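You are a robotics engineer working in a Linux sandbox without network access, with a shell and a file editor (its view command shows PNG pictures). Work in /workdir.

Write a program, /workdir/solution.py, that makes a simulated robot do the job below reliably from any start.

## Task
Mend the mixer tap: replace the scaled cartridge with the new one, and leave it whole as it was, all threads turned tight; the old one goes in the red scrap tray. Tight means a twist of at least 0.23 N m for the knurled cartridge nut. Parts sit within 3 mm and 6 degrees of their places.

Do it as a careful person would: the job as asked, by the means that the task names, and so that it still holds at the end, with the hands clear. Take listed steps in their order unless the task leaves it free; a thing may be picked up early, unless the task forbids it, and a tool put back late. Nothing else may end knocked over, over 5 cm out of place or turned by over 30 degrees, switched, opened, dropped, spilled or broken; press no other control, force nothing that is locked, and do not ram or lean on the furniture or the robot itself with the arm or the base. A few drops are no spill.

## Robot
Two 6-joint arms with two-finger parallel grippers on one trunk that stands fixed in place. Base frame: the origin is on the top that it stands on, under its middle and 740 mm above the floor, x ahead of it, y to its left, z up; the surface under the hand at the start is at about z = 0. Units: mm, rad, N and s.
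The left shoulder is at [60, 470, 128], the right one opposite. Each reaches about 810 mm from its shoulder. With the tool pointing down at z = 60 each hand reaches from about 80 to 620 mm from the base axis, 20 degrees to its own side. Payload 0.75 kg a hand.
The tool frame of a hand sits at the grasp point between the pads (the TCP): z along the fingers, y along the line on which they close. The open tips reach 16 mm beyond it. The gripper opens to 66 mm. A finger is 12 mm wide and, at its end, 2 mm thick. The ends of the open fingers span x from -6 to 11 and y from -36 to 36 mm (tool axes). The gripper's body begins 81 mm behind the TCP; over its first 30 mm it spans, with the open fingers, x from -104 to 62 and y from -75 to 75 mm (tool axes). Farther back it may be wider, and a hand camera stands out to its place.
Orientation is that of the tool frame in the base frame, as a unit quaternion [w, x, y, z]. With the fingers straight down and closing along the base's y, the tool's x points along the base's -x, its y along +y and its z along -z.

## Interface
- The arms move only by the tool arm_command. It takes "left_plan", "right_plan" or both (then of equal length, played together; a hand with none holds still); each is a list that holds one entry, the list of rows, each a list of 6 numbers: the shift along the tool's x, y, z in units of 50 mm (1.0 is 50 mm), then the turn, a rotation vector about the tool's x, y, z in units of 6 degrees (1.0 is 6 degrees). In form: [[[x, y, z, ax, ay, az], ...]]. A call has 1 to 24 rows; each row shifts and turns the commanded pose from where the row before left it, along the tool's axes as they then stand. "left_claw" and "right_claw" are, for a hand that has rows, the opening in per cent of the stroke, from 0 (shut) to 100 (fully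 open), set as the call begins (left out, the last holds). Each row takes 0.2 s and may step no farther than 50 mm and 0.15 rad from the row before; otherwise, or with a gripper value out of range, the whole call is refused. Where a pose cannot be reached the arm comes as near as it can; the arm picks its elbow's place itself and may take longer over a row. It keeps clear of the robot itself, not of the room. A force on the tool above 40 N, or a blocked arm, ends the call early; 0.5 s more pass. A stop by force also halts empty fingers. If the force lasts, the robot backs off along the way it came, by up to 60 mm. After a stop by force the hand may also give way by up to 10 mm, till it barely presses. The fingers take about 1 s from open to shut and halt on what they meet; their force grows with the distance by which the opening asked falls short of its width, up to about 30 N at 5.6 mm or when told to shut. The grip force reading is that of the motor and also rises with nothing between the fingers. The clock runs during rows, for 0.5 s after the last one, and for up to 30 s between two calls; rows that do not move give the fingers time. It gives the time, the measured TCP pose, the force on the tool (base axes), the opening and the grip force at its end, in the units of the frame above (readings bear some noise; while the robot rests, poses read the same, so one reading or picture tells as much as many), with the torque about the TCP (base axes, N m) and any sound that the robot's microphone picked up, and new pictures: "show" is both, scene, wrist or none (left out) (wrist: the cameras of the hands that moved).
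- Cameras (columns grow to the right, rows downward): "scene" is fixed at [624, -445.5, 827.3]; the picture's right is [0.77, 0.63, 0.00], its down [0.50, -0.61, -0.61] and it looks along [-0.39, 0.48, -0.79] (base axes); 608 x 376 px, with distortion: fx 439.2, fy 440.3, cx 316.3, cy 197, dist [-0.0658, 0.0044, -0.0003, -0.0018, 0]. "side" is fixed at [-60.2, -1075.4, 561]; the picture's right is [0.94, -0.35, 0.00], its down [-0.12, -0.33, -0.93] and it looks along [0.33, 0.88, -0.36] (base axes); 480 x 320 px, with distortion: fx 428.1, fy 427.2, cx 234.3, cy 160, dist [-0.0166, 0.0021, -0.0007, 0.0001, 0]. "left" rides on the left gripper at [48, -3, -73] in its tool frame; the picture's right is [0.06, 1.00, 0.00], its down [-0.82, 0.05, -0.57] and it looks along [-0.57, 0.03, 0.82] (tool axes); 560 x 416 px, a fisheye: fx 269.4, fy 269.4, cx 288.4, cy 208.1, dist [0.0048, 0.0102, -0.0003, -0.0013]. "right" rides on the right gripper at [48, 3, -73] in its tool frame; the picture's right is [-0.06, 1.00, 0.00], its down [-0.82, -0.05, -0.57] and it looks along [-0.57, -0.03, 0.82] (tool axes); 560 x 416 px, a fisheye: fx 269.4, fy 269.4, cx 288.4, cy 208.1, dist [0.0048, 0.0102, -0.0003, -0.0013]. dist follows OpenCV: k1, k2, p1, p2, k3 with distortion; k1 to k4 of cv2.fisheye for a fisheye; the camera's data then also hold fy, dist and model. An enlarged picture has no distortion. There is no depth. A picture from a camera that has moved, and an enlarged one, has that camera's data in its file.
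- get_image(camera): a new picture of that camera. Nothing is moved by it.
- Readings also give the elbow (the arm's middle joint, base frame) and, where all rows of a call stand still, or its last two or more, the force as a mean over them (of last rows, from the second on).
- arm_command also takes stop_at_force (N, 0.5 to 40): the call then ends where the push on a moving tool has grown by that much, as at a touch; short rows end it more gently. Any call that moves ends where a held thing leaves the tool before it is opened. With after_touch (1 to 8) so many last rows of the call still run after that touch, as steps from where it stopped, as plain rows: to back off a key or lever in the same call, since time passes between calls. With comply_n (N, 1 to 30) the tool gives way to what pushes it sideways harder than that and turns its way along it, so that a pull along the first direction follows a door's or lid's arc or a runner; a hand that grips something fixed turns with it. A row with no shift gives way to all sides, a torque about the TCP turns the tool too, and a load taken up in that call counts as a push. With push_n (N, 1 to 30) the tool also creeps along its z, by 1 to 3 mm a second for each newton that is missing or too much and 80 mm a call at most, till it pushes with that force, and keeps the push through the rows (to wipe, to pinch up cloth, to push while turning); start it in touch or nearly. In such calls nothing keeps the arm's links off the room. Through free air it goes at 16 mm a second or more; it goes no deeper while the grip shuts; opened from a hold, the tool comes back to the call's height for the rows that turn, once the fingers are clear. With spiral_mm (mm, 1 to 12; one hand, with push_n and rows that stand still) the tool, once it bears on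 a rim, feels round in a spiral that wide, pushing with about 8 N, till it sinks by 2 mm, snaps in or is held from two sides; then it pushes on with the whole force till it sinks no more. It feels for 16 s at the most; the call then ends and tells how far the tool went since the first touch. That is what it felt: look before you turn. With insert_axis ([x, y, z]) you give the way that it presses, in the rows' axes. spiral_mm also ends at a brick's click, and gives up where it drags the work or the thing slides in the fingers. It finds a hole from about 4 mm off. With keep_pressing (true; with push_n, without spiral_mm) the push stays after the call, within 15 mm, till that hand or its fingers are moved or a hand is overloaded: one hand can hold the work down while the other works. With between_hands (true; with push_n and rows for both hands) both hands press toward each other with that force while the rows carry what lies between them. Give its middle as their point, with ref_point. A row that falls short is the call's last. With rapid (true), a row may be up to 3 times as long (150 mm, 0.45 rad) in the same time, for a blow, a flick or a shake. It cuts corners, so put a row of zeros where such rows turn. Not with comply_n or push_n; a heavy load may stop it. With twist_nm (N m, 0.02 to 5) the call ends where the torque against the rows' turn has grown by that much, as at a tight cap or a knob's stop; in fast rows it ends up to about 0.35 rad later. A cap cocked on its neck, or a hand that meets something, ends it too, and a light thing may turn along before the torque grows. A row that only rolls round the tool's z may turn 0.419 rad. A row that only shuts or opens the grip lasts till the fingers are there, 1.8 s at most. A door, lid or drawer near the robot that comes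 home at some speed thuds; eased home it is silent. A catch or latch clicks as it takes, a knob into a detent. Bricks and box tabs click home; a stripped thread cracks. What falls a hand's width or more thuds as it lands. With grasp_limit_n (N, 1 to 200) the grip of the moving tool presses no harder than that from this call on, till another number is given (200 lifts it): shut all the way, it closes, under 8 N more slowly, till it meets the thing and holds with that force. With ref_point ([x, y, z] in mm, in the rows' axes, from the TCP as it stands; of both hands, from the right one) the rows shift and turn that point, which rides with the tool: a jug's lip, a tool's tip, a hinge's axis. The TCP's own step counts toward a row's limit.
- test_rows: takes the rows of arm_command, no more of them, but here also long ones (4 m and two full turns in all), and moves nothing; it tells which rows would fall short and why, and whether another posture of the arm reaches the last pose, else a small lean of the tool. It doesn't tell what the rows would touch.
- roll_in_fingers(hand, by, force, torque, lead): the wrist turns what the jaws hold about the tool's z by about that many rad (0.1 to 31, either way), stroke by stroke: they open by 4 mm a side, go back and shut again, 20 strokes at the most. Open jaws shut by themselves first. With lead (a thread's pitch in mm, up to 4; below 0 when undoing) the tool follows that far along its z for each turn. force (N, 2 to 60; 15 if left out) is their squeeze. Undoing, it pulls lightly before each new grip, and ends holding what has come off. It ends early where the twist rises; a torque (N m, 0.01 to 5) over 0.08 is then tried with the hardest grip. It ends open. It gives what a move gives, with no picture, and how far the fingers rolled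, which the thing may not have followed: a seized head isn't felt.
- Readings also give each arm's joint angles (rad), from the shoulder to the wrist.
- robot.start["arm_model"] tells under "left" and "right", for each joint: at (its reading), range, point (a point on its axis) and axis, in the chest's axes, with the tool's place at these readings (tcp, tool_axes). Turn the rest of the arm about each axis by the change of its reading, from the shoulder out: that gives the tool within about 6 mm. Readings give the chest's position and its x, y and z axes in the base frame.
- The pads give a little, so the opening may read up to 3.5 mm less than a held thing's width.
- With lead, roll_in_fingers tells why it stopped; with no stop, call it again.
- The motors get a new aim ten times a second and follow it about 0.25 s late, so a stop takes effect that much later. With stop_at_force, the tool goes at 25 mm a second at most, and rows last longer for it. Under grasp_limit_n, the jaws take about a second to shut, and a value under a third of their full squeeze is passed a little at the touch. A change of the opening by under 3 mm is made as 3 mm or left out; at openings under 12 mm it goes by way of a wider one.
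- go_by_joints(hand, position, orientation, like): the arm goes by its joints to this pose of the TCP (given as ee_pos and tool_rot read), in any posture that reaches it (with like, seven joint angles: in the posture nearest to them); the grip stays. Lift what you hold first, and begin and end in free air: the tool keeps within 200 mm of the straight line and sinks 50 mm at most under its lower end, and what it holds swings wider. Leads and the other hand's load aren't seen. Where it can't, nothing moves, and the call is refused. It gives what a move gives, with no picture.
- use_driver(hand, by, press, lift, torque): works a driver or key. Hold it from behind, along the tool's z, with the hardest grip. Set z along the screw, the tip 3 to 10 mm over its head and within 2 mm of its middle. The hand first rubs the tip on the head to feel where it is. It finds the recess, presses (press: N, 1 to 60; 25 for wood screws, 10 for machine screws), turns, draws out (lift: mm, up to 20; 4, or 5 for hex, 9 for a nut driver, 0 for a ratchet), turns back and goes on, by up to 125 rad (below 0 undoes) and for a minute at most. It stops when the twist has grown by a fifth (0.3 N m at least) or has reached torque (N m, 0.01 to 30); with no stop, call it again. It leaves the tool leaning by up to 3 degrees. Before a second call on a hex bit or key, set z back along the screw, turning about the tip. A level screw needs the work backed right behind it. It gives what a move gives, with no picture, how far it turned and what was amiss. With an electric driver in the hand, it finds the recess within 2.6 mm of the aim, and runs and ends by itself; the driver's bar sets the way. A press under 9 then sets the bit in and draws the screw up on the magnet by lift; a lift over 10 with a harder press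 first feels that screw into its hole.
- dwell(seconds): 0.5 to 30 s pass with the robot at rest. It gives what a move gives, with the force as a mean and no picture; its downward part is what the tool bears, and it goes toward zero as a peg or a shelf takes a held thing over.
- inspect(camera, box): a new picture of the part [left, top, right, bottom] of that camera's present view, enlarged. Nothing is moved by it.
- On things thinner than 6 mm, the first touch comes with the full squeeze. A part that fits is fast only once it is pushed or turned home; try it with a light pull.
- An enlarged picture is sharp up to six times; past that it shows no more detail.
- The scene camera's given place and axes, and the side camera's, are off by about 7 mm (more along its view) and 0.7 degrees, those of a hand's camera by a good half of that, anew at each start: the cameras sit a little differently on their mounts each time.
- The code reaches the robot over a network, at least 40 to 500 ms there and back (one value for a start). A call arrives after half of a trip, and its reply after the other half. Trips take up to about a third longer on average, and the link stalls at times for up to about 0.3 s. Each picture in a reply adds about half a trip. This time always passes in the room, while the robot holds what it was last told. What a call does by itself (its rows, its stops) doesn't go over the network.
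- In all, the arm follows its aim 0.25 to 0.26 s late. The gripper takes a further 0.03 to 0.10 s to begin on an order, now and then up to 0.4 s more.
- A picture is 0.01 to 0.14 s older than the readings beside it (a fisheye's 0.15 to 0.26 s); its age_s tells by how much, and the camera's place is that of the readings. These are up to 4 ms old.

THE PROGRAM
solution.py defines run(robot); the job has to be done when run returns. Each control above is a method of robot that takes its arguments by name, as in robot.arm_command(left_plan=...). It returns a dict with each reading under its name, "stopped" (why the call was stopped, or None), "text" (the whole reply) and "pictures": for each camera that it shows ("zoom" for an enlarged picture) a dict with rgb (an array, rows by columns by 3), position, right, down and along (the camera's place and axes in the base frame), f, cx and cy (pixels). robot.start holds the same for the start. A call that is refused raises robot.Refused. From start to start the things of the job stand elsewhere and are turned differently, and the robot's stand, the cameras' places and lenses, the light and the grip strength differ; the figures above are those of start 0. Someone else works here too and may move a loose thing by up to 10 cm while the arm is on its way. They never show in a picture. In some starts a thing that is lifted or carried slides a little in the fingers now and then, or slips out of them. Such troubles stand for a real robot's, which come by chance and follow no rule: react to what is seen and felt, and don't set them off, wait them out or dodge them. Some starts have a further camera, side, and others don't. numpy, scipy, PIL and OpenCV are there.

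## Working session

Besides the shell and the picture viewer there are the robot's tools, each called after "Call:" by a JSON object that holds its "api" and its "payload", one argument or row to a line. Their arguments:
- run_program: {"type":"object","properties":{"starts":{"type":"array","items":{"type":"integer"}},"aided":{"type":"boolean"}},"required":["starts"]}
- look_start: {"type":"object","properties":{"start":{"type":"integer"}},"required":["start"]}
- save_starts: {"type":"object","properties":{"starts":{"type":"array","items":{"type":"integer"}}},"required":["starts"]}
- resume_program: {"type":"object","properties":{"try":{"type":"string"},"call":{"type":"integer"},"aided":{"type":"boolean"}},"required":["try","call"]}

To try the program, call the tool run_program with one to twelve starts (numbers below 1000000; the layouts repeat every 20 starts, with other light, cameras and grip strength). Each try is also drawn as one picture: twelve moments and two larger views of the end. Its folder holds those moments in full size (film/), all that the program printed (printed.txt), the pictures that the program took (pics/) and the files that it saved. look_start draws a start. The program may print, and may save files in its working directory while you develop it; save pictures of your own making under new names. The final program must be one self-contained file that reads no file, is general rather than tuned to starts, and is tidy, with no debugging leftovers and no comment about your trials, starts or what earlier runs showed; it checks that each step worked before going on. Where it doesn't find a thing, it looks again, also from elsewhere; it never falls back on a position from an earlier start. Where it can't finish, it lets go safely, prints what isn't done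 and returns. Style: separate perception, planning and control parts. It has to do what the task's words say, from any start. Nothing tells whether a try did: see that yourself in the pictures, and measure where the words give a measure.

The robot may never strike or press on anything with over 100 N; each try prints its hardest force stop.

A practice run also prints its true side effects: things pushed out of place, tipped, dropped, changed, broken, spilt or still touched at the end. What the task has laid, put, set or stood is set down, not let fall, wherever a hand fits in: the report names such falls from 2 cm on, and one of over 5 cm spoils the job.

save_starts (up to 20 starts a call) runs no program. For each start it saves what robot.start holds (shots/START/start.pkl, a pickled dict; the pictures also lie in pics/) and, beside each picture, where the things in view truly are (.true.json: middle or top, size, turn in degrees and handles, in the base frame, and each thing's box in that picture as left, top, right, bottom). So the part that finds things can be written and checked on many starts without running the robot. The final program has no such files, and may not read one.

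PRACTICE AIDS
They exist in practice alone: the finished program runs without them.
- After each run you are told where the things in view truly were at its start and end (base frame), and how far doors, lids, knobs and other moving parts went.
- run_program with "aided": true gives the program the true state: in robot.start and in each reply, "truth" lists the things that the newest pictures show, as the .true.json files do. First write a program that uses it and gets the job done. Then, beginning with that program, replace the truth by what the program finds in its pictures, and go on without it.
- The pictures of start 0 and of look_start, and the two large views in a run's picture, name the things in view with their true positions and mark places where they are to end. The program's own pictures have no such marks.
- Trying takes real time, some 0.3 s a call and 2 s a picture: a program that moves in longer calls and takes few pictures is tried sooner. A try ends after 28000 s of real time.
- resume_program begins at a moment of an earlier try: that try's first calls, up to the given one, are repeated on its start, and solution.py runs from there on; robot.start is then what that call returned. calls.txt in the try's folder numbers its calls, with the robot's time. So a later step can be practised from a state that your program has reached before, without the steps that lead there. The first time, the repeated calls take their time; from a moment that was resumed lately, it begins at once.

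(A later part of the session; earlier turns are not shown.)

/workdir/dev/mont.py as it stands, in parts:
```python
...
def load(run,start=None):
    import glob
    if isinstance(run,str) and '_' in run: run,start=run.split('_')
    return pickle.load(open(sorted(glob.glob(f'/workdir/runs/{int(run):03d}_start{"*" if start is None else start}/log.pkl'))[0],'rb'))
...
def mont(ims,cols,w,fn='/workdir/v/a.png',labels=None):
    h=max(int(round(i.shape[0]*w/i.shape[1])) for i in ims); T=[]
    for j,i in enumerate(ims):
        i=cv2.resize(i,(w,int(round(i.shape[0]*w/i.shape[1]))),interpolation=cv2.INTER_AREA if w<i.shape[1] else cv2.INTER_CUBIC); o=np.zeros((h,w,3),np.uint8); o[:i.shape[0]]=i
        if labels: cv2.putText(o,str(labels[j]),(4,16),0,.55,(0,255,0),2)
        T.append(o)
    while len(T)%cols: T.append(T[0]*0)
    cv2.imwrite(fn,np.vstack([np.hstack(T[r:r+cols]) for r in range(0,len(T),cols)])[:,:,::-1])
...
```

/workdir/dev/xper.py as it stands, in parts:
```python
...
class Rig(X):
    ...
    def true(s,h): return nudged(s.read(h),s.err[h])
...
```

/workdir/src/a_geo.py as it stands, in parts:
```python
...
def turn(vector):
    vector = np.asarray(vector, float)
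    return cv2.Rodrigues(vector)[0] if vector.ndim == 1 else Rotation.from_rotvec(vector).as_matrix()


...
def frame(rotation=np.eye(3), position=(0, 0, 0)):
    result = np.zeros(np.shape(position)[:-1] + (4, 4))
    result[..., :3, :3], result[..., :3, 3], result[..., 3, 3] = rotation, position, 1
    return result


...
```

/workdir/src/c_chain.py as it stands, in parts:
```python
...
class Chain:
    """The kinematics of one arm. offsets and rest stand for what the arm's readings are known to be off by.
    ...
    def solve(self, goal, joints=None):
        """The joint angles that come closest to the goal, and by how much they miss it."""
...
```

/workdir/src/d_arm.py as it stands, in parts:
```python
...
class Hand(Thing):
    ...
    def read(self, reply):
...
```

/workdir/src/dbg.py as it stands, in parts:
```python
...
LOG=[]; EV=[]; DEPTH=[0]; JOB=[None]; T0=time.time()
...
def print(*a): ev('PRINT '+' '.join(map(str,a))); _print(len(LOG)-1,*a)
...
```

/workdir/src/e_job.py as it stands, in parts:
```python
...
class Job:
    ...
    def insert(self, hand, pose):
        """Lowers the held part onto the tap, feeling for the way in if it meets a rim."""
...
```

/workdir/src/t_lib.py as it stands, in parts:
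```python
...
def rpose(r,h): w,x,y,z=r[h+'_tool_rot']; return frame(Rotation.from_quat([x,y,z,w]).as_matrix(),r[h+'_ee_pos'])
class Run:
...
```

```bash
cd /workdir/src; cat dbg.py t_lib.py sh.py fo.py tr.py
```

```text
import pickle, time, traceback, functools
np.set_printoptions(precision=1,suppress=True,linewidth=220)
LOG=[]; EV=[]; DEPTH=[0]; JOB=[None]; T0=time.time()
def pack(r):
    r=dict(r)
    if r.get('pictures'): r['pictures']={c:dict(p,rgb=cv2.imencode('.png',np.asarray(p['rgb']))[1]) for c,p in r['pictures'].items()}
    return r
def state():
    j=JOB[0]
    if j is None: return None
    s=j.scene; S={t.name:(t.pose.copy(),t.parent and t.parent.name) for t in s.things}
    for h in j.hands: S[h.name]=(h.pose.copy(),h.camera.pose,h.opening)
    return S
class Spy:
    def __init__(s,robot): s._r=robot; s.start=robot.start; s.Refused=robot.Refused; LOG.append(('start',{},pack(robot.start),None))
    def __getattr__(s,name):
        def f(**k):
            st=state(); r=getattr(s._r,name)(**k); LOG.append((name,k,pack(r),st))
            x=extra(r) if name=='arm_command' else []
            if x: ev('  !! '+' | '.join(x)[:260])
            return r
        return f
def extra(r): return [l for l in r['text'].split('\n') if l and not l.startswith(('stops so far','left_','right_','chest','clock','left joints','right joints','truth'))]
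def ev(t): EV.append((len(LOG)-1,'  '*DEPTH[0]+t,state()))
def short(a):
    if isinstance(a,Thing): return a.name
    if isinstance(a,np.ndarray) and a.shape==(4,4): return '%s'%a[:3,3]
    if isinstance(a,(list,tuple,np.ndarray,View,Scene,Job)): return ''
    return '%.3g'%a if isinstance(a,float) else str(a)
def where(t): P=t.placed; return '%s y%.0f t%.1f'%(P[:3,3],57.3*yaw_of(P),57.3*tilt_of(P))
def trace(cls,name,after=None,head=True):
    f=getattr(cls,name)
    @functools.wraps(f)
    def g(self,*a,**k):
        t=name+'('+','.join(x for x in map(short,a) if x)+')'
        if head: ev(t); DEPTH[0]+=1
        try: r=f(self,*a,**k)
        finally: DEPTH[0]-=head
        if after: ev(('= ' if head else t+' ')+after(self,r,*a,**k))
        return r
    setattr(cls,name,g)
for n in 'survey pick insert move approach unscrew tighten grip_nut press_home recover stand_up seek seek_on_tap'.split():
    if hasattr(Job,n): trace(Job,n)
trace(Job,'travel',lambda s,r,h,g,*a,**k:'miss %s q %s'%(gap(g,h.pose)*[1,1,1,57,57,57],np.array2string(h.joints,precision=2)),False)
trace(Hand,'set_fingers',lambda s,r,*a:'-> %.1f at %s'%(s.opening,s.pose[:3,3]),False)
trace(Hand,'press',lambda s,r,*a,**k:'%s %s'%(k,where(s.load or s)),False)
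trace(Hand,'roll',lambda s,r,*a,**k:'q6 %.3f Tz %.2f at %s'%(s.joints[5],s.twist,s.pose[:3,3]),False)
trace(Hand,'bear',lambda s,r,*a:'%s F%.0f'%(s.pose[:3,3],s.push),False)
trace(Hand,'tug',lambda s,r,*a:'%s'%(s.pose[:3,3]),False)
trace(Scene,'follow_tap',lambda s,r,*a:where(s.tap))
trace(Scene,'recognise',lambda s,r,c,v,t,p:'%s %s'%(p,r),False)
_measure=Scene.measure
def measure(s,c,v,t,*a,**k):
    p=t.pose; r=_measure(s,c,v,t,*a,**k); ev('measure %s %.2f %s d%s'%(t.name,r,where(t),gap(t.pose,p)*[1,1,1,57,57,57])+(' inhand %s'%carry(t.pose,t.hold*UP) if isinstance(t.parent,Hand) else '')); return r
Scene.measure=measure
_locate=Scene.locate
def locate(s,c,v,*a,**k):
    p=c.parent.pose; r=_locate(s,c,v,*a,**k); ev('locate %s b %.2f/%d t %.2f/%d d%s tap %s %.1f'%('W' if v[0].fisheye else 'z',*r[s.board],*r[s.tap],gap(c.parent.pose,p)*[1,1,1,57,57,57],s.tap.pose[:2,3],57.3*yaw_of(s.tap.pose))); return r
Scene.locate=locate
_creep,_follow,TRACK=Hand.creep,Hand.follow,[]
def follow(s,*a,**k): r=_follow(s,*a,**k); TRACK.append(((s.load or s).placed,s.push)); return r
def creep(s,goal,*a,**k):
    TRACK[:]=[((s.load or s).placed,s.push)]; r='exc'
    try: r=_creep(s,goal,*a,**k); return r
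    finally: ev('creep %s %s: '%(goal[:3,3],r)+' '.join('%.1f/%.0f/%.1f%s'%(np.hypot(*g[:2]),-g[2],57*np.linalg.norm(g[3:]),'[F%.0f]'%f if abs(f)>9 else '') for g,f in((gap(goal,p),f) for p,f in TRACK)))
Hand.creep,Hand.follow=creep,follow
_init=Job.__init__
def init(s,robot): _init(s,robot); JOB[0]=s
Job.__init__=init
_print=print
def print(*a): ev('PRINT '+' '.join(map(str,a))); _print(len(LOG)-1,*a)
_run=run
def run(robot):
    try: _run(Spy(robot))
    except Exception: print(traceback.format_exc()[-1500:])
    finally:
        open('trace.txt','w').write('\n'.join('%d %s'%e[:2] for e in EV)+'\n'); pickle.dump((LOG,EV),open('log.pkl','wb'))
        _print('calls',len(LOG),'pics',sum(1 for l in LOG if l[2].get('pictures')),'clock',[l[2]['clock'] for l in LOG if 'clock' in l[2]][-1],'real %.0f cpu %.0f'%(time.time()-T0,time.process_time()))
import sys,pickle,json,time,glob; sys.path.insert(0,'../dev')
exec(''.join(open('/workdir/src/'+f).read() for f in('a_geo.py','b_see.py','b_shapes.py','b_scene.py')))
from mont import mont
np.set_printoptions(precision=2,suppress=True,linewidth=200)
def overlay(pic,camera,targets,things,scale=1,gamma=.8,view=None):
    v=view or View(pic); im=cv2.resize(np.clip(255*(pic['rgb']/255)**gamma,0,255).astype(np.uint8),None,fx=scale,fy=scale,interpolation=cv2.INTER_CUBIC)
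    for t in targets:
        for e,_ in visible_edges(t,camera,things):
            uv=v.project(carry(inverse(camera.placed)@t.placed,e[:,0]))
            for u in uv[v.shows(uv)]: cv2.circle(im,tuple(np.round(((u+.5)*scale-.5)*8).astype(int).tolist()),9,(0,255,0),-1,cv2.LINE_AA,3)
    return im
def start(s):
    S=pickle.load(open(f'../shots/{s}/start.pkl','rb')); T={}
    for c in S['pictures']:
        for t in json.load(open(f'../shots/{s}/pics/000_{c}.true.json'))['things']: T[t['name']]=t
    return S,T
def rpose(r,h): w,x,y,z=r[h+'_tool_rot']; return frame(Rotation.from_quat([x,y,z,w]).as_matrix(),r[h+'_ee_pos'])
class Run:
    def __init__(s,name):
        a,b=(name.split('_')+['*'])[:2]; s.dir=sorted(glob.glob(f'/workdir/runs/{int(a):03d}_start{b}'))[0]
        s.LOG,s.EV=pickle.load(open(s.dir+'/log.pkl','rb'))
    def pic(s,i):
        c,p=list(s.LOG[i][2]['pictures'].items())[0]; return s.LOG[i][1].get('camera',c),dict(p,rgb=cv2.imdecode(p['rgb'],1))
    def state(s,i,after=True):
        """scene + camera as known after (or before) the work on picture i"""
        if after:
            j=i
            while j+1<len(s.LOG) and s.LOG[j+1][0]=='inspect' and s.LOG[j][0]=='get_image': j+=1
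            E=[e for e in s.EV if e[0]==j and e[1].strip().startswith(('measure','locate'))]; S=E[-1][2] if E else s.LOG[i][3]
        else: S=s.LOG[i][3]
        sc=Scene(); N={t.name:t for t in vars(sc).values() if isinstance(t,Thing)}; cams={}
        for h in('left','right'):
            H=N[h+' hand']=Thing(h+' hand',Shape(),S[h+' hand'][0]); H.opening=S[h+' hand'][2]; cams[h]=Thing('camera',Shape(),S[h+' hand'][1],H)
        sc.things=[N[n] for n in S if not n.endswith('hand')]
        for t in sc.things: t.pose,t.parent=S[t.name][0],N.get(S[t.name][1])
        sc.N=N
        return sc,cams[s.LOG[i][1]['camera']]
    def view(s,i,cam):
        v=View(s.pic(i)[1])
        for o in finger_outlines(cam.parent.opening): v.cover(carry(inverse(cam.pose),loop(o,3)[:,0]),0.012)
        return v
    def show(s,i,w=600,raw=False):
        sc,cam=s.state(i); p=s.pic(i)[1]
        return overlay(p,cam,[] if raw else sc.things,sc.things,w/p['rgb'].shape[1],view=s.view(i,cam))
    def truth(s,i):
        return {t['name']:t for t in s.LOG[i][2].get('truth',[])}
from t_lib import *
# usage: sh.py cols width run:i,i,ir run:i ...
cols=int(sys.argv[1]); w=int(sys.argv[2]); ims=[]; L=[]
for a in sys.argv[3:]:
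    n,I=a.split(':'); R=Run(n); I=I.split(',')
    if I==['z']: I=[str(i) for i,l in enumerate(R.LOG) if l[0]=='inspect']
    ims+=[R.show(int(i.strip('r')),w,'r' in i) for i in I]; L+=[n+':'+i for i in I]
mont(ims,cols,w,labels=L)
from t_lib import *
for a in sys.argv[1:]:
    n,I=a.split(':'); R=Run(n); lo,hi=map(int,I.split('-'))
    for i in range(lo,min(hi+1,len(R.LOG))):
        name,k,r,_=R.LOG[i]
        if name!='arm_command': continue
        h='left' if 'left_plan' in k else 'right'; rows=np.array(k[h+'_plan'][0]); P=rpose(r,h)
        print(n,i,'cmd',P[:3,:3]@rows[:,:3].sum(0)*50,'pos',r[h+'_ee_pos'],'F',r[h+'_contact_force'],'T',r[h+'_wrist_torque'],'o',r[h+'_opening'],r['stopped'] or '',r.get('heard',''))
from t_lib import *
R=Run(sys.argv[1]); last=None
for i,l in enumerate(R.LOG):
    T=R.truth(i); t=[v for k,v in T.items() if sys.argv[2] in k]
    if t:
        t=t[0]; tap=T.get('basin mixer tap',{}); cur=(t['centre'],t['yaw'],t['tilt'],t['foot_top_z'],tap.get('yaw'))
        if cur!=last and i>=int(sys.argv[3]): print(i,*cur)
        last=cur
```

```bash
cd /workdir/src; awk '$1>=196 && $1<=250' ../runs/031_start2/trace.txt | cut -c1-190; python3 tr.py 31_2 'mixer tap' 0 | head -30
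```

```text
214   creep [-100.   140.     8.5] False: 1.1/15/0.7 0.6/8/1.4 0.9/4/2.0 0.3/1/2.3 0.3/1/2.3 0.5/1/2.3 0.7/1/2.2 0.4/1/2.6 0.5/1/2.8 0.7/1/2.5 0.6/1/2.5 1.2/1/2.8 1.3/1/2.8 0.4/1/2.6 1.8/2/2
215   set_fingers(64.4) -> 64.4 at [-105.5  134.4   47.3]
218   creep [-105.5  134.4   65.3] True: 0.0/-18/0.0 2.3/-4/0.4 1.5/-1/1.5 1.2/1/1.3
219   creep [-106.7  134.6  102.9] True: 0.0/-37/0.0 1.6/5/0.8
221   locate z b 1.00/69 t 0.00/0 d[ 0.2 -0.  -0.1 -0.  -0.   0.1] tap [0.  0.3] -0.0
221   measure nut 0.10 [-105.1  136.6   22.3] y30 t1.5 d[0. 0. 0. 0. 0. 0.]
224   locate W b 0.94/145 t 0.00/0 d[ 0.   0.2  0.2 -0.   0.1  0.1] tap [0.  0.3] -0.0
224   measure nut 0.18 [-105.1  136.6   22.3] y30 t1.5 d[0. 0. 0. 0. 0. 0.]
224 PRINT Trouble: the nut is not where it was put
224 recover()
225   set_fingers(66) -> 64.4 at [-107.2  134.   109.8]
225 seek(right hand,nut)
227   locate W b 0.88/76 t 0.00/0 d[-0.1 -0.   0.3 -0.  -0.1  0.1] tap [0.  0.3] -0.0
228   measure nut 0.87 [-105.  136.    9.] y0 t0.0 d[ 0. -1.  0.  0.  0.  0.]
228   measure nut 0.22 [-100.   159.7   29. ] y-103 t90.0 d[0. 0. 0. 0. 0. 0.]
228   measure nut 0.56 [-105.   135.9   35. ] y0 t180.0 d[-0.   0.9  0.   0.   0.   0. ]
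228   recognise(camera,nut) [-93. 147.  25.] True
228 move(old cartridge)
228   pick(old cartridge)
228     approach(right hand,old cartridge,[ 0.   0.7 59.5])
229       travel(right hand,[  0.    1.1 200.5],32) miss [ 0.8  1.8 -1.1 -0.5 -0.   0.3] q [ 0.92  0.57  0.84  0.12  1.55 -0.64]
232       locate W b 0.98/182 t 0.85/585 d[ 0.3  0.9  0.3  0.1  0.3 -0.3] tap [0.  0.7] -0.2
232       measure old cartridge 0.83 [  0.    1.  100.8] y-0 t0.8 d[ 0.   0.3 -0.2  0.7 -0.2 -0.3]
236       creep [  0.    1.8 178.2] True: 2.3/25/0.6 0.8/8/1.1 2.6/2/0.4 0.5/2/0.3 0.4/0/0.3
238       locate z b 0.99/73 t 0.92/294 d[-0.1  0.1 -0.3 -0.  -0.1 -0.1] tap [0.  0.7] -0.2
238       measure old cartridge 0.85 [  0.1   1.5 100.5] y-1 t1.1 d[ 0.1  0.4 -0.3  0.3 -0.2 -0.4]
242       creep [  0.1   2.2 159.9] True: 1.0/18/0.6 0.1/15/0.5 0.8/6/0.3 0.9/3/0.5 0.7/-2/0.5
243     set_fingers(0) -> 6.6 at [ -0.5   2.4 157.6]
249     creep [  0.1   1.5 106.5] True: 0.9/-6/1.0 0.8/-6/1.0 0.7/-6/0.8 0.1/-2/0.6 0.2/-2/0.7 0.7/-1/0.7 0.2/1/0.8
0 [342.0, -20.0, 63.0] -90.0 0 [9.0, 117.0] -90.0
132 [341.0, -20.0, 63.0] -90.0 0 [9.0, 117.0] -90.0
383 [345.0, -22.0, 63.0] -93.0 0 [9.0, 117.0] -93.0
394 [344.0, -22.0, 63.0] -93.0 0 [9.0, 117.0] -93.0
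395 [346.0, -23.0, 63.0] -95.0 0 [9.0, 117.0] -95.0
```

```bash
cd /workdir/src; awk '$1>=398 && $1<=425' ../runs/031_start24/trace.txt | cut -c1-190; python3 tr.py 31_24 'cover' 100 | head -30; awk '$1>=20 && $1<=32' ../runs/031_start24/trace.txt | cut -c1-190
```

```text
398   set_fingers(66) -> 66.1 at [  2.5   2.4 130.3]
399   roll(-0.191,0.4) q6 -0.004 Tz -0.05 at [  3.3   2.2 130.3]
401   creep [  3.3   2.2 155.3] True: 0.0/-25/0.0 2.1/-15/0.9 0.7/2/0.5
403   locate z b 1.00/36 t 0.83/199 d[-0.2  0.1  0.1 -0.1  0.   0.1] tap [ 2.5 -0.6] -3.5
403   measure nut 0.51 [  1.2  -1.3 109.8] y-4 t0.0 d[-1.  -0.7  1.4  0.   0.   0. ]
403 stand_up(cover)
403 move(cover)
403   pick(cover)
403     approach(right hand,cover,[ 1.5  2.6 30. ])
405       travel(right hand,[  58.6 -237.4   93.7],66) miss [ 0.3 -1.4 -1.5  0.1 -0.2 -0.1] q [ 0.69  0.06  1.96 -0.06  1.15 -0.36]
408       locate W b 0.98/164 t 0.00/0 d[-1.9 -2.2 -1.1  0.2  0.4 -0. ] tap [ 2.5 -0.6] -3.5
408       measure cover 0.00 [  57.1 -240.     8.7] y-0 t0.9 d[0. 0. 0. 0. 0. 0.]
408 PRINT Trouble: the cover is not where it was
408 recover()
409   set_fingers(66) -> 66.1 at [  56.2 -238.8   92.8]
409 stand_up(cover)
409   seek(right hand,cover)
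411     locate W b 0.98/129 t 0.00/0 d[ 0.1  0.2  0.1 -0.1  0.1  0. ] tap [ 2.5 -0.6] -3.5
412     measure cover 0.10 [  57. -165.    9.] y0 t0.0 d[0. 0. 0. 0. 0. 0.]
412     measure cover 0.25 [  15.2 -149.5   33. ] y-34 t90.0 d[0. 0. 0. 0. 0. 0.]
412     measure cover 0.32 [  27.  -145.    42.5] y0 t180.0 d[0. 0. 0. 0. 0. 0.]
412     recognise(camera,cover) [  45. -159.   25.] False
413     measure cover 0.22 [ -36. -184.    9.] y0 t0.0 d[0. 0. 0. 0. 0. 0.]
413     measure cover 0.41 [  13.6 -168.7   33. ] y-11 t90.0 d[0. 0. 0. 0. 0. 0.]
413     measure cover 0.06 [ -36.  -236.    42.5] y0 t180.0 d[0. 0. 0. 0. 0. 0.]
413     recognise(camera,cover) [   0. -204.   25.] False
414     measure cover 0.09 [ 52. -38.   9.] y0 t0.0 d[0. 0. 0. 0. 0. 0.]
414     measure cover 0.40 [ 21.6 -54.7  33. ] y-11 t90.0 d[0. 0. 0. 0. 0. 0.]
414     measure cover 0.00 [ 64.  -60.   42.5] y0 t180.0 d[0. 0. 0. 0. 0. 0.]
414     recognise(camera,cover) [ 48. -72.  25.] False
415   travel(right hand,[ -70. -130.  200.]) miss [ 0.2  2.2  2.2  0.4  0.3 -0. ] q [ 1.18 -0.01  1.68 -0.08  1.49  0.58]
415   seek(right hand,cover)
417     locate W b 1.00/164 t 0.84/206 d[ 0.4  1.4  1.8  0.  -0.3 -0. ] tap [ 3.3 -1.1] -3.5
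418     measure cover 0.93 [  24.9 -164.6    9. ] y0 t0.0 d[-1.1 -0.6  0.   0.   0.   0. ]
418     measure cover 0.49 [  40.4 -153.4   33. ] y-149 t90.0 d[0. 0. 0. 0. 0. 0.]
418     measure cover 0.57 [  39.1 -165.8   42.5] y0 t180.0 d[-0.9  0.2  0.   0.   0.   0. ]
418     recognise(camera,cover) [  24. -174.   25.] True
418 move(cover)
418   pick(cover)
418     approach(right hand,cover,[ 2.6  1.5 30. ])
419       travel(right hand,[  27.5 -163.1   94. ],66) miss [ 0.6 -3.3 -1.9 -0.6 -0.1  0.3] q [ 0.9   0.16  1.83 -0.06  1.17  0.38]
422       locate W b 1.00/85 t 0.95/62 d[-0.6 -0.5 -0.8  0.1  0.2 -0. ] tap [ 3.2 -0.9] -3.7
422       measure cover 0.77 [  25.2 -164.8    9. ] y0 t0.0 d[ 0.3 -0.2  0.   0.   0.   0. ]
424       creep [  27.8 -163.3   57. ] True: 3.4/38/0.8 0.5/19/0.3 1.2/-0/0.2
145 [327.0, -260.0, 26.0] -90.0 0 [9.0, 43.0] -93.0
358 [327.0, -260.0, 26.0] -90.0 0 [9.0, 43.0] -94.0
405 [295.0, -185.0, 26.0] -89.0 0 [9.0, 43.0] -94.0
431 [292.0, -189.0, 54.0] -88.0 1 [36.0, 71.0] -94.0
432 [295.0, -186.0, 81.0] -89.0 0 [63.0, 98.0] -94.0
433 [293.0, -79.0, 196.0] -91.0 0 [179.0, 213.0] -94.0
434 [275.0, -22.0, 188.0] -93.0 0 [171.0, 205.0] -94.0
438 [273.0, -21.0, 181.0] -92.0 1 [163.0, 199.0] -94.0
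439 [273.0, -21.0, 175.0] -92.0 2 [156.0, 193.0] -94.0
440 [274.0, -19.0, 168.0] -92.0 2 [150.0, 186.0] -94.0
441 [273.0, -20.0, 162.0] -93.0 3 [144.0, 181.0] -94.0
442 [273.0, -20.0, 161.0] -92.0 3 [142.0, 180.0] -94.0
444 [272.0, -22.0, 154.0] -92.0 1 [137.0, 172.0] -94.0
445 [273.0, -21.0, 155.0] -92.0 0 [138.0, 172.0] -94.0
447 [273.0, -22.0, 151.0] -92.0 0 [134.0, 168.0] -94.0
449 [273.0, -22.0, 147.0] -92.0 0 [130.0, 164.0] -94.0
450 [274.0, -21.0, 146.0] -92.0 0 [128.0, 163.0] -94.0
451 [273.0, -22.0, 142.0] -92.0 0 [125.0, 160.0] -94.0
452 [273.0, -22.0, 140.0] -92.0 0 [123.0, 158.0] -94.0
453 [273.0, -21.0, 135.0] -92.0 1 [118.0, 152.0] -94.0
454 [274.0, -22.0, 135.0] -93.0 0 [118.0, 152.0] -94.0
455 [274.0, -22.0, 131.0] -93.0 1 [113.0, 148.0] -94.0
456 [273.0, -22.0, 127.0] -92.0 1 [110.0, 145.0] -94.0
457 [273.0, -22.0, 125.0] -92.0 1 [108.0, 142.0] -94.0
458 [273.0, -22.0, 124.0] -92.0 0 [107.0, 141.0] -94.0
20       creep [  1.1   0.3 167.8] True: 0.6/15/0.6 1.2/9/0.3 0.4/6/0.4 1.0/-1/0.5 0.2/-1/0.5
21     set_fingers(0) -> 39.1 at [  1.3   0.4 166.4]
22     bear(6) [  1.1   0.2 166.2] F-15
23       !! heard: pop
23     tug(50) [  6.5 -11.1 223.8]
26     creep [  1.4   0.1 184.8] True: 15.4/18/7.5 0.8/18/1.7 0.7/10/0.3 0.3/-1/1.3
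28     !! the left upper arm leant on something, up to 29 N
28   travel(left hand,[-40.1 240.2  85.5]) miss [-2.1 -0.9 -0.2  0.1  0.3 -0.6] q [ 1.09 -0.2   2.35 -0.37  0.75  0.75]
31   locate W b 1.00/81 t 0.00/0 d[-0.3 -0.6 -0.8  0.1  0.1  0.2] tap [0.8 0.3] -0.1
31   measure lever 0.62 [-36.7 239.7  60.4] y2 t0.4 d[-0.7  0.1  3.  -0.   0.6 -1.3] inhand [ 1.8  0.1 10.6]
```

```bash
cd /workdir/src; awk '$1>=360 && $1<=412' ../runs/031_start2/trace.txt | cut -c1-170; python3 fo.py 31_2:381-384 | cut -c1-200; python3 - <<'E'
from t_lib import *
R=Run('31_24')
for i in (27,28): print(R.LOG[i][2]['text'][:1500]); print(np.array(R.LOG[i][1]['left_plan'][0]).shape)
E
ls ../runs/031_start24 ../runs/031_start24/film
```

```text
360   creep [  0.1   2.2 156.4] True: 0.0/-18/0.0 0.1/-12/0.7 0.5/-2/0.5 0.7/1/0.5
362   creep [ -0.1   2.8 202.6] True: 0.0/-45/0.0 3.0/-4/0.5 0.2/1/0.6
364   locate z b 1.00/81 t 0.58/121 d[-0.  -0.1  1.   0.2 -0.   0.1] tap [0.6 0.8] 0.0
364   measure nut 0.98 [  0.8   0.7 112.5] y60 t0.2 d[ 0.4  0.1 -1.4  0.2  0.2  0. ]
364 tighten()
369   travel(right hand,[  0.6   0.8 200. ],66) miss [ 1.3 -0.8  0.1 -0.   0.2 -0. ] q [ 0.98  0.6   0.8  -0.04  1.58  0.01]
372   locate W b 1.00/222 t 0.86/379 d[ 1.2  0.8 -0.5 -0.3  0.  -0.2] tap [0.1 0.5] -0.1
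372   measure nut 0.76 [  0.2   0.3 112.9] y60 t0.0 d[ 0.  -0.1 -0.1  0.   0.   0. ]
373   travel(right hand,[  0.1   0.5 160. ]) miss [ 0.3 -1.1 -0.4 -0.1 -0.  -0.1] q [ 0.97  0.82  0.52 -0.03  1.84  0.  ]
373   grip_nut(right hand,2.7,0.5)
374     roll(2.7,0.4) q6 -2.696 Tz 0.01 at [  0.2   1.4 159.8]
377     locate W b 0.99/156 t 0.88/560 d[-0.7 -0.  -0.1 -0.5 -0.   0. ] tap [0.1 0.4] -0.0
377     measure nut 0.87 [ -0.1   0.4 112.5] y-0 t0.0 d[-0.1  0.1 -0.5  0.   0.   0. ]
381     creep [ -0.5   0.2 137. ] True: 1.3/22/0.6 0.8/18/1.4 0.7/13/2.0 0.6/9/2.2 0.3/-2/1.5
382     set_fingers(0) -> 39.9 at [ -0.4   0.2 134.9]
384   roll(-5.4,0.12) q6 2.694 Tz 0.04 at [  3.   -3.  134.7]
384   roll(0,0.03) q6 2.694 Tz 0.04 at [  3.   -3.  134.7]
384   grip_nut(right hand,2.7,0.5)
385     set_fingers(54) -> 53.9 at [  3.   -2.9 134.4]
386     roll(5.39,0.4) q6 -2.685 Tz -0.01 at [  0.6  -1.2 136.4]
389     locate W b 1.00/108 t 0.25/147 d[-1.1  0.7  0.5  0.  -0.4 -0.1] tap [-0.8 -0.2] 0.7
389     follow_tap(camera)
389       measure tap 0.90 [ 2.8 -2.2  0. ] y-3 t0.0 d[ 1.6 -0.1  0.   0.   0.   1.6]
389     = [ 2.8 -2.2  0. ] y-3 t0.0
389     measure nut 0.83 [  2.6  -2.2 111.4] y-3 t0.0 d[-0.2  0.  -0.2  0.   0.   0. ]
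392     creep [  2.2  -2.5 135.9] True: 3.1/1/1.0 2.8/-1/0.6 0.6/-1/0.6 0.4/-1/0.1
393     set_fingers(0) -> 39.9 at [  2.2  -2.5 135.1]
395   roll(-5.4,0.12) q6 2.688 Tz 0.08 at [  4.2  -4.3 134.6]
395   roll(0,0.03) q6 2.688 Tz 0.08 at [  4.2  -4.3 134.6]
395   grip_nut(right hand,2.7,0.5)
396     set_fingers(54) -> 53.9 at [  4.2  -4.3 133.4]
397     roll(5.39,0.4) q6 -2.681 Tz 0.04 at [  3.8  -4.4 136.1]
400     locate W b 0.99/107 t 0.88/498 d[ 0.7  0.1 -0.  -0.   0.2  0.1] tap [ 4.9 -4. ] -5.1
400     measure nut 0.85 [  4.8  -3.9 109.8] y-5 t0.0 d[-0.1  0.1 -0.4  0.   0.   0. ]
404     creep [  4.4  -4.1 134.3] True: 0.2/2/0.4 0.3/1/0.4 0.7/-1/0.3 1.2/-1/0.7 0.4/-1/0.5
405     set_fingers(0) -> 39.5 at [  5.   -4.1 133.7]
407   roll(-5.4,0.12) q6 2.710 Tz 0.04 at [  4.9  -4.2 133.5]
407   roll(0,0.03) q6 2.710 Tz 0.04 at [  4.9  -4.2 133.5]
407   grip_nut(right hand,2.7,0.5)
408     set_fingers(54) -> 54.2 at [  5.   -4.1 133.5]
409     roll(5.41,0.4) q6 -2.678 Tz -0.01 at [  5.1  -3.8 137.9]
412     locate W b 1.00/108 t 0.86/497 d[-0.3 -0.5 -0.   0.1 -0.1 -0.1] tap [ 4.8 -4.6] -5.1
412     measure nut 0.85 [  4.7  -4.5 108.5] y-5 t0.0 d[-0.1  0.1 -0.2  0.   0.   0. ]
31_2 381 cmd [-0.51 -1.85  5.84] pos [372.0, -24.0, 134.6] F [16.3, 23.1, 4.3] T [-0.14, 0.2, -0.01] o 65.8  
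31_2 382 cmd [0. 0. 0.] pos [372.3, -24.1, 134.4] F [15.9, 25.7, 4.2] T [-0.36, 0.18, 0.02] o 39.9  
31_2 383 cmd [0. 0. 0.] pos [376.3, -26.8, 134.4] F [6.2, 9.3, -0.6] T [-0.07, 0.41, 0.04] o 39.9  
31_2 384 cmd [0. 0. 0.] pos [375.7, -27.3, 134.2] F [7.2, 8.6, -0.3] T [0.0, 0.14, 0.04] o 39.9  
clock: 40.2
left_ee_pos: [264.8, 145.9, 225.2]
left_tool_rot: [0.185, 0.271, 0.944, -0.01]
left_contact_force: [4.0, -11.3, 2.8]
left_wrist_torque: [0.34, 0.06, 0.1]
left_opening: 39.1
left_finger_force: 33.1
left_joint angles: [1.145, -0.096, 0.0, 1.737, -0.281, 1.251, 0.641]
left_elbow: [72.9, 442.1, 432.0]
right_ee_pos: [268.8, -426.3, 239.2]
right_tool_rot: [0.002, 0.002, 0.999, -0.036]
right_contact_force: [3.0, 0.6, 0.9]
right_wrist_torque: [0.0, 0.06, -0.01]
right_opening: 66.1
right_finger_force: 0.1
right_joint angles: [0.272, -0.471, 0.0, 1.988, -0.07, 1.642, 0.271]
right_elbow: [-19.8, -491.8, 422.3]
left joints allow a turn about the tool's z of: [3.665, -2.269]
chest position: [-0.1, 0.1, 127.9]
chest axes: [[1.0, 0.0, 0.0], [0.0, 1.0, 0.0], [0.0, 0.0, 1.0]]
(24, 6)
clock: 45.2
left_ee_pos: [243.0, 224.6, 82.3]
left_tool_rot: [0.185, 0.283, 0.941, -0.009]
left_contact_force: [-0.2, -0.7, 4.2]
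left_wrist_torque: [0.24, 0.16, 0.12]
left_opening: 39.1
left_finger_force: 32.2
left_joint angles: [1.093, -0.199, 0.0, 2.354, -0.375, 0.745, 0.754]
left_elbow: [58.9, 471.0, 433.9]
right_ee_pos: [268.7, -426.4, 239.3]
right_tool_rot: [0.002, 0.002, 0.999, -0.036]
right_contact_force: [2.5, 1.2, -0.8]
right_wrist_torque: [0.03, 0.05, -0.04]
right_opening: 66.1
right_finger_force: 0.0
right_joint angles: [0.272, -0.473, 0.0, 1.988, -0.07, 1.642, 0.271]
right_elbow: [-19.8, -491.8, 422.3]
left joints allow a turn about the tool's z of: [3.665, -2.269]
the left upper arm leant on something, up to 29 N
chest position: [-0.1, 0.1, 127.9]
chest axes: [[1.0, 0.0, 0.0], [0.0, 1.0, 0.0], [0.0, 0.0, 1.0]]
(22, 6)
../runs/031_start24:
calls.txt
film
film.png
log.pkl
pics
printed.txt
solution.py
trace.txt

../runs/031_start24/film:
00_0s.png
01_40s.png
02_67s.png
03_102s.png
04_147s.png
05_206s.png
06_258s.png
07_364s.png
08_504s.png
09_656s.png
10_731s.png
11_817s.png
```

```bash
cd /workdir/runs; grep -l "leant" */trace.txt */printed.txt */calls.txt 2>/dev/null; grep -h -A1 "leant" */trace.txt | cut -c1-200; cd ../src; python3 - <<'E'
from t_lib import *
R=Run('31_24')
for i in range(27,36):
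    r=R.LOG[i][2]
    if 'left_joint angles' in r: print(i,R.LOG[i][0],r['left_joint angles'],r['left_contact_force'],extra if 0 else [l for l in r['text'].split('\n') if 'leant' in l])
S=R.LOG[0][2]; print(S['arm_model']['left'])
E
```

```text
023_start11/trace.txt
031_start24/trace.txt
35         !! the left upper arm leant on something, up to 9 N
36       travel(right hand,[ -70. -260.  200.]) miss [ 0.3 -0.  -1.4  0.   0.2  0. ] q [ 1.12 -0.49  2.14  0.    1.5   0.52]
--
28     !! the left upper arm leant on something, up to 29 N
28   travel(left hand,[-40.1 240.2  85.5]) miss [-2.1 -0.9 -0.2  0.1  0.3 -0.6] q [ 1.09 -0.2   2.35 -0.37  0.75  0.75]
27 arm_command [1.145, -0.096, 0.0, 1.737, -0.281, 1.251, 0.641] [4.0, -11.3, 2.8] []
28 arm_command [1.093, -0.199, 0.0, 2.354, -0.375, 0.745, 0.754] [-0.2, -0.7, 4.2] ['the left upper arm leant on something, up to 29 N']
29 dwell [1.094, -0.199, 0.0, 2.356, -0.377, 0.744, 0.754] [0.9, -0.7, 5.0] []
32 arm_command [1.093, -0.159, 0.0, 2.414, -0.386, 0.635, 0.744] [0.0, -2.1, 4.8] []
33 arm_command [1.093, -0.119, 0.0, 2.428, -0.414, 0.588, 0.773] [1.0, -1.8, 4.9] []
34 arm_command [1.091, -0.105, 0.0, 2.436, -0.429, 0.567, 0.789] [0.1, -1.8, 5.5] []
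35 arm_command [1.1, -0.08, 0.0, 2.442, -0.476, 0.55, 0.853] [0.8, -1.7, 5.2] []
{'at': [1.06081, 0.38066, 0.00017, 0.82118, 0.00035, 1.95494, 1.0554], 'range': [[-3.05433, 3.05433], [-1.81514, 1.22173], [0.0, 0.0], [0.03491, 3.10669], [-3.05433, 3.05433], [-1.8326, 2.19911], [-3.05433, 3.05433]], 'point': [[60.0, 470.0, -48.0], [60.0, 470.0, 0.0], [60.0, 470.0, 0.0], [141.4, 324.5, 256.4], [232.5, 161.7, 328.6], [278.0, 80.3, 364.7], [277.2, 81.6, 259.9]], 'axis': [[0.0, 0.0, -1.0], [0.8728, 0.4882, 0.0], [0.0, 0.0, 0.0], [0.8728, 0.4882, 0.0], [-0.4553, 0.814, -0.3607], [0.8728, 0.488, -0.0004], [0.0078, -0.0131, 0.9999]], 'slides': [False, False, False, False, False, False, False], 'tcp': [276.5, 82.9, 164.9], 'tool_axes': [[-1.0, 0.0048, 0.007], [0.0049, 0.9999, 0.013], [-0.007, 0.0131, -0.9999]]}
```

View /workdir/runs/031_start24/film.png

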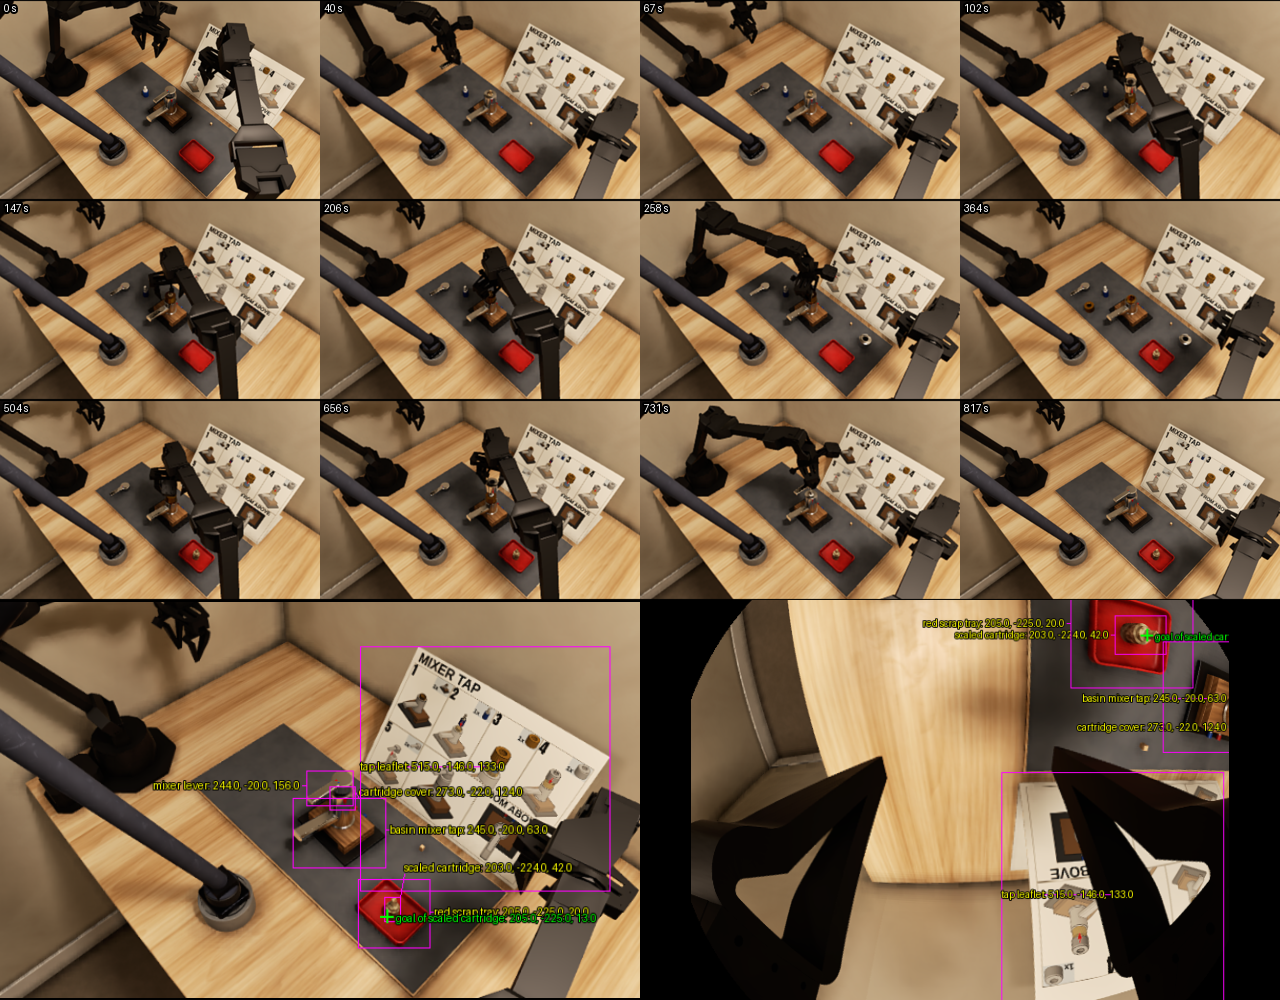

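```bash
cd /workdir/src; cat > t7.py <<'E'
from t_lib import *
exec(open('c_chain.py').read())
out=[]
for d in sorted(glob.glob('/workdir/runs/0[23]*_start*')):
    n=d.split('/')[-1]
    try: R=Run(n[:3]+'_'+n.split('start')[1])
    except Exception as e: continue
    S=R.LOG[0][2]; last=S
    if 'arm_model' not in S: continue
    C={h:Chain(S,h,np.eye(4)) for h in('left','right')}; best={}
    for i,(name,k,r,_) in enumerate(R.LOG[1:],1):
        if name=='arm_command':
            for h in C:
                if h+'_plan' in k and len(k[h+'_plan'][0])>8:
                    P=rpose(last,h); q=np.array(last[h+'_joint angles'])[C[h].moving]
                    for row in np.array(k[h+'_plan'][0]):
                        P=P@frame(turn(row[3:]*np.radians(6)),row[:3]*50); q=C[h].solve(P,q)[0]
                        y=-300*np.sin(q[1])*abs(np.sin(q[0])); x=-300*np.sin(q[1])*np.cos(q[0])
                        if y>best.get(h,(-999,))[0]: best[h]=(round(y),round(x),i,'leant' in r['text'])
        if 'left_ee_pos' in r: last=r
    if max(b[0] for b in best.values())>70 if best else 0: print(n,best)
E
timeout 550 python3 t7.py
```

```text
023_start11 {'right': (127, 63, 36, False), 'left': (99, 44, 35, True)}
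031_start24 {'right': (58, 62, 242, False), 'left': (92, 47, 28, True)}
031_start26 {'right': (61, 75, 241, False), 'left': (97, 95, 181, False)}
```

```bash
cd /workdir; python3 - <<'E'
import json
for s in (0,7):
    T=json.load(open(f'shots/{s}/pics/000_scene.true.json'))
    print({k:v for k,v in T.items() if k!='things'})
    for t in T['things']: print({k:v for k,v in t.items() if k!='box'})
E
cat runs/031_start24/printed.txt | tail -30; ls dev v | head -80
```

```text
{'time_s': 0.0}
{'name': 'new cartridge', 'centre': [387.0, 181.0, 38.0], 'size': [25.0, 25.0, 58.0], 'yaw': 24.0, 'tilt': 0, 'foot_top_z': [9.0, 67.0]}
{'name': 'cartridge cover', 'centre': [370.0, -20.0, 124.0], 'size': [48.0, 48.0, 34.0], 'yaw': -90.0, 'tilt': 0, 'foot_top_z': [107.0, 141.0]}
{'name': 'mixer lever', 'centre': [341.0, -20.0, 156.0], 'size': [40.0, 98.0, 22.0], 'yaw': -90.0, 'tilt': 0, 'foot_top_z': [145.0, 167.0]}
{'name': 'mixer scrap', 'top': [305.0, -225.0, 13.0], 'size': [104.0, 79.0], 'yaw': -90.0}
{'name': 'red scrap tray', 'centre': [305.0, -225.0, 20.0], 'size': [110.0, 85.0, 22.0], 'yaw': -90.0, 'tilt': 0, 'foot_top_z': [9.0, 31.0]}
{'name': 'basin mixer tap', 'centre': [342.0, -20.0, 63.0], 'size': [150.0, 167.0, 108.0], 'yaw': -90.0, 'tilt': 0, 'foot_top_z': [9.0, 117.0]}
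{'name': 'grey work board', 'centre': [360.0, -20.0, 11.0], 'size': [660.0, 280.0, 22.0], 'yaw': -90.0, 'tilt': 0, 'foot_top_z': [0.0, 22.0]}
{'name': 'tap leaflet', 'centre': [639.0, -6.0, 133.0], 'size': [420.0, 193.0, 265.0], 'yaw': -90.0, 'tilt': 0, 'foot_top_z': [0.0, 265.0]}
{'time_s': 0.0}
{'name': 'new cartridge', 'centre': [414.0, 66.0, 38.0], 'size': [25.0, 25.0, 58.0], 'yaw': -7.0, 'tilt': 0, 'foot_top_z': [9.0, 67.0]}
{'name': 'cartridge cover', 'centre': [320.0, 30.0, 124.0], 'size': [48.0, 48.0, 34.0], 'yaw': -90.0, 'tilt': 0, 'foot_top_z': [107.0, 141.0]}
{'name': 'mixer lever', 'centre': [291.0, 30.0, 156.0], 'size': [40.0, 98.0, 22.0], 'yaw': -90.0, 'tilt': 0, 'foot_top_z': [145.0, 167.0]}
{'name': 'mixer scrap', 'top': [255.0, -175.0, 13.0], 'size': [104.0, 79.0], 'yaw': -90.0}
{'name': 'basin mixer tap', 'centre': [292.0, 30.0, 63.0], 'size': [150.0, 167.0, 108.0], 'yaw': -90.0, 'tilt': 0, 'foot_top_z': [9.0, 117.0]}
{'name': 'red scrap tray', 'centre': [255.0, -175.0, 20.0], 'size': [110.0, 85.0, 22.0], 'yaw': -90.0, 'tilt': 0, 'foot_top_z': [9.0, 31.0]}
{'name': 'grey work board', 'centre': [310.0, 30.0, 11.0], 'size': [660.0, 280.0, 22.0], 'yaw': -90.0, 'tilt': 0, 'foot_top_z': [0.0, 22.0]}
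{'name': 'tap leaflet', 'centre': [574.0, 52.0, 133.0], 'size': [420.0, 193.0, 265.0], 'yaw': -93.0, 'tilt': 0, 'foot_top_z': [0.0, 265.0]}
408 Trouble: the cover is not where it was
541 The tap is mended.
calls 546 pics 94 clock 816.9 real 902 cpu 29
dev:
cams4.pkl
core.py
e1.py
e2.py
e3.py
e4.py
e5.py
e6.py
e7.py
kin.py
kinc.py
mk.sh
mont.py
p1.py
t_finger.py
t_finger2.py
t_finger3.py
t_fric.py
t_geo.py
t_geo2.py
xbase.py
xper.py

v:
a.png
b.png
cal.pkl
```

```bash
cd /workdir/src; python3 - <<'E'
from t_lib import *
# find inspect/wide pictures of leaflet in early runs
import os
for d in sorted(glob.glob('/workdir/runs/00[1-4]_*')): print(d, sorted(os.listdir(d+'/pics'))[:30:1] if os.path.isdir(d+'/pics') else None)
E
```

```text
/workdir/runs/002_start0 ['000_left.json', '000_left.png', '000_right.json', '000_right.png', '000_scene.json', '000_scene.png', '000_side.json', '000_side.png', '001_zoom.json', '001_zoom.png', '002_zoom.json', '002_zoom.png', '003_zoom.json', '003_zoom.png', '004_zoom.json', '004_zoom.png', '005_zoom.json', '005_zoom.png', '006_zoom.json', '006_zoom.png', '007_zoom.json', '007_zoom.png', '008_zoom.json', '008_zoom.png', '009_left.json', '009_left.png', '009_right.json', '009_right.png', '009_scene.json', '009_scene.png']
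/workdir/runs/003_start16 ['000_left.json', '000_left.png', '000_right.json', '000_right.png', '000_scene.json', '000_scene.png', '000_side.json', '000_side.png', '002_scene.json', '002_scene.png', '051_zoom.json', '051_zoom.png', '052_zoom.json', '052_zoom.png', '053_zoom.json', '053_zoom.png', '054_zoom.json', '054_zoom.png', '055_zoom.json', '055_zoom.png', '056_zoom.json', '056_zoom.png']
/workdir/runs/004_start16 ['000_left.json', '000_left.png', '000_right.json', '000_right.png', '000_scene.json', '000_scene.png', '000_side.json', '000_side.png', '004_right.json', '004_right.png', '005_zoom.json', '005_zoom.png', '009_right.json', '009_right.png', '010_zoom.json', '010_zoom.png', '013_right.json', '013_right.png', '014_zoom.json', '014_zoom.png', '018_right.json', '018_right.png', '019_zoom.json', '019_zoom.png', '022_right.json', '022_right.png', '023_zoom.json', '023_zoom.png', '027_right.json', '027_right.png']
```

```bash
cd /workdir/src; python3 - <<'E'
import sys; sys.path.insert(0,'../dev')
from mont import mont
import cv2
ims=[cv2.imread(f'/workdir/runs/002_start0/pics/00{i}_zoom.png')[...,::-1] for i in range(1,9)]
print([i.shape for i in ims])
mont(ims,4,480,labels=[str(i) for i in range(1,9)])
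E
```

```text
[(560, 560, 3), (560, 560, 3), (560, 560, 3), (378, 608, 3), (320, 480, 3), (320, 480, 3), (560, 560, 3), (560, 560, 3)]
```

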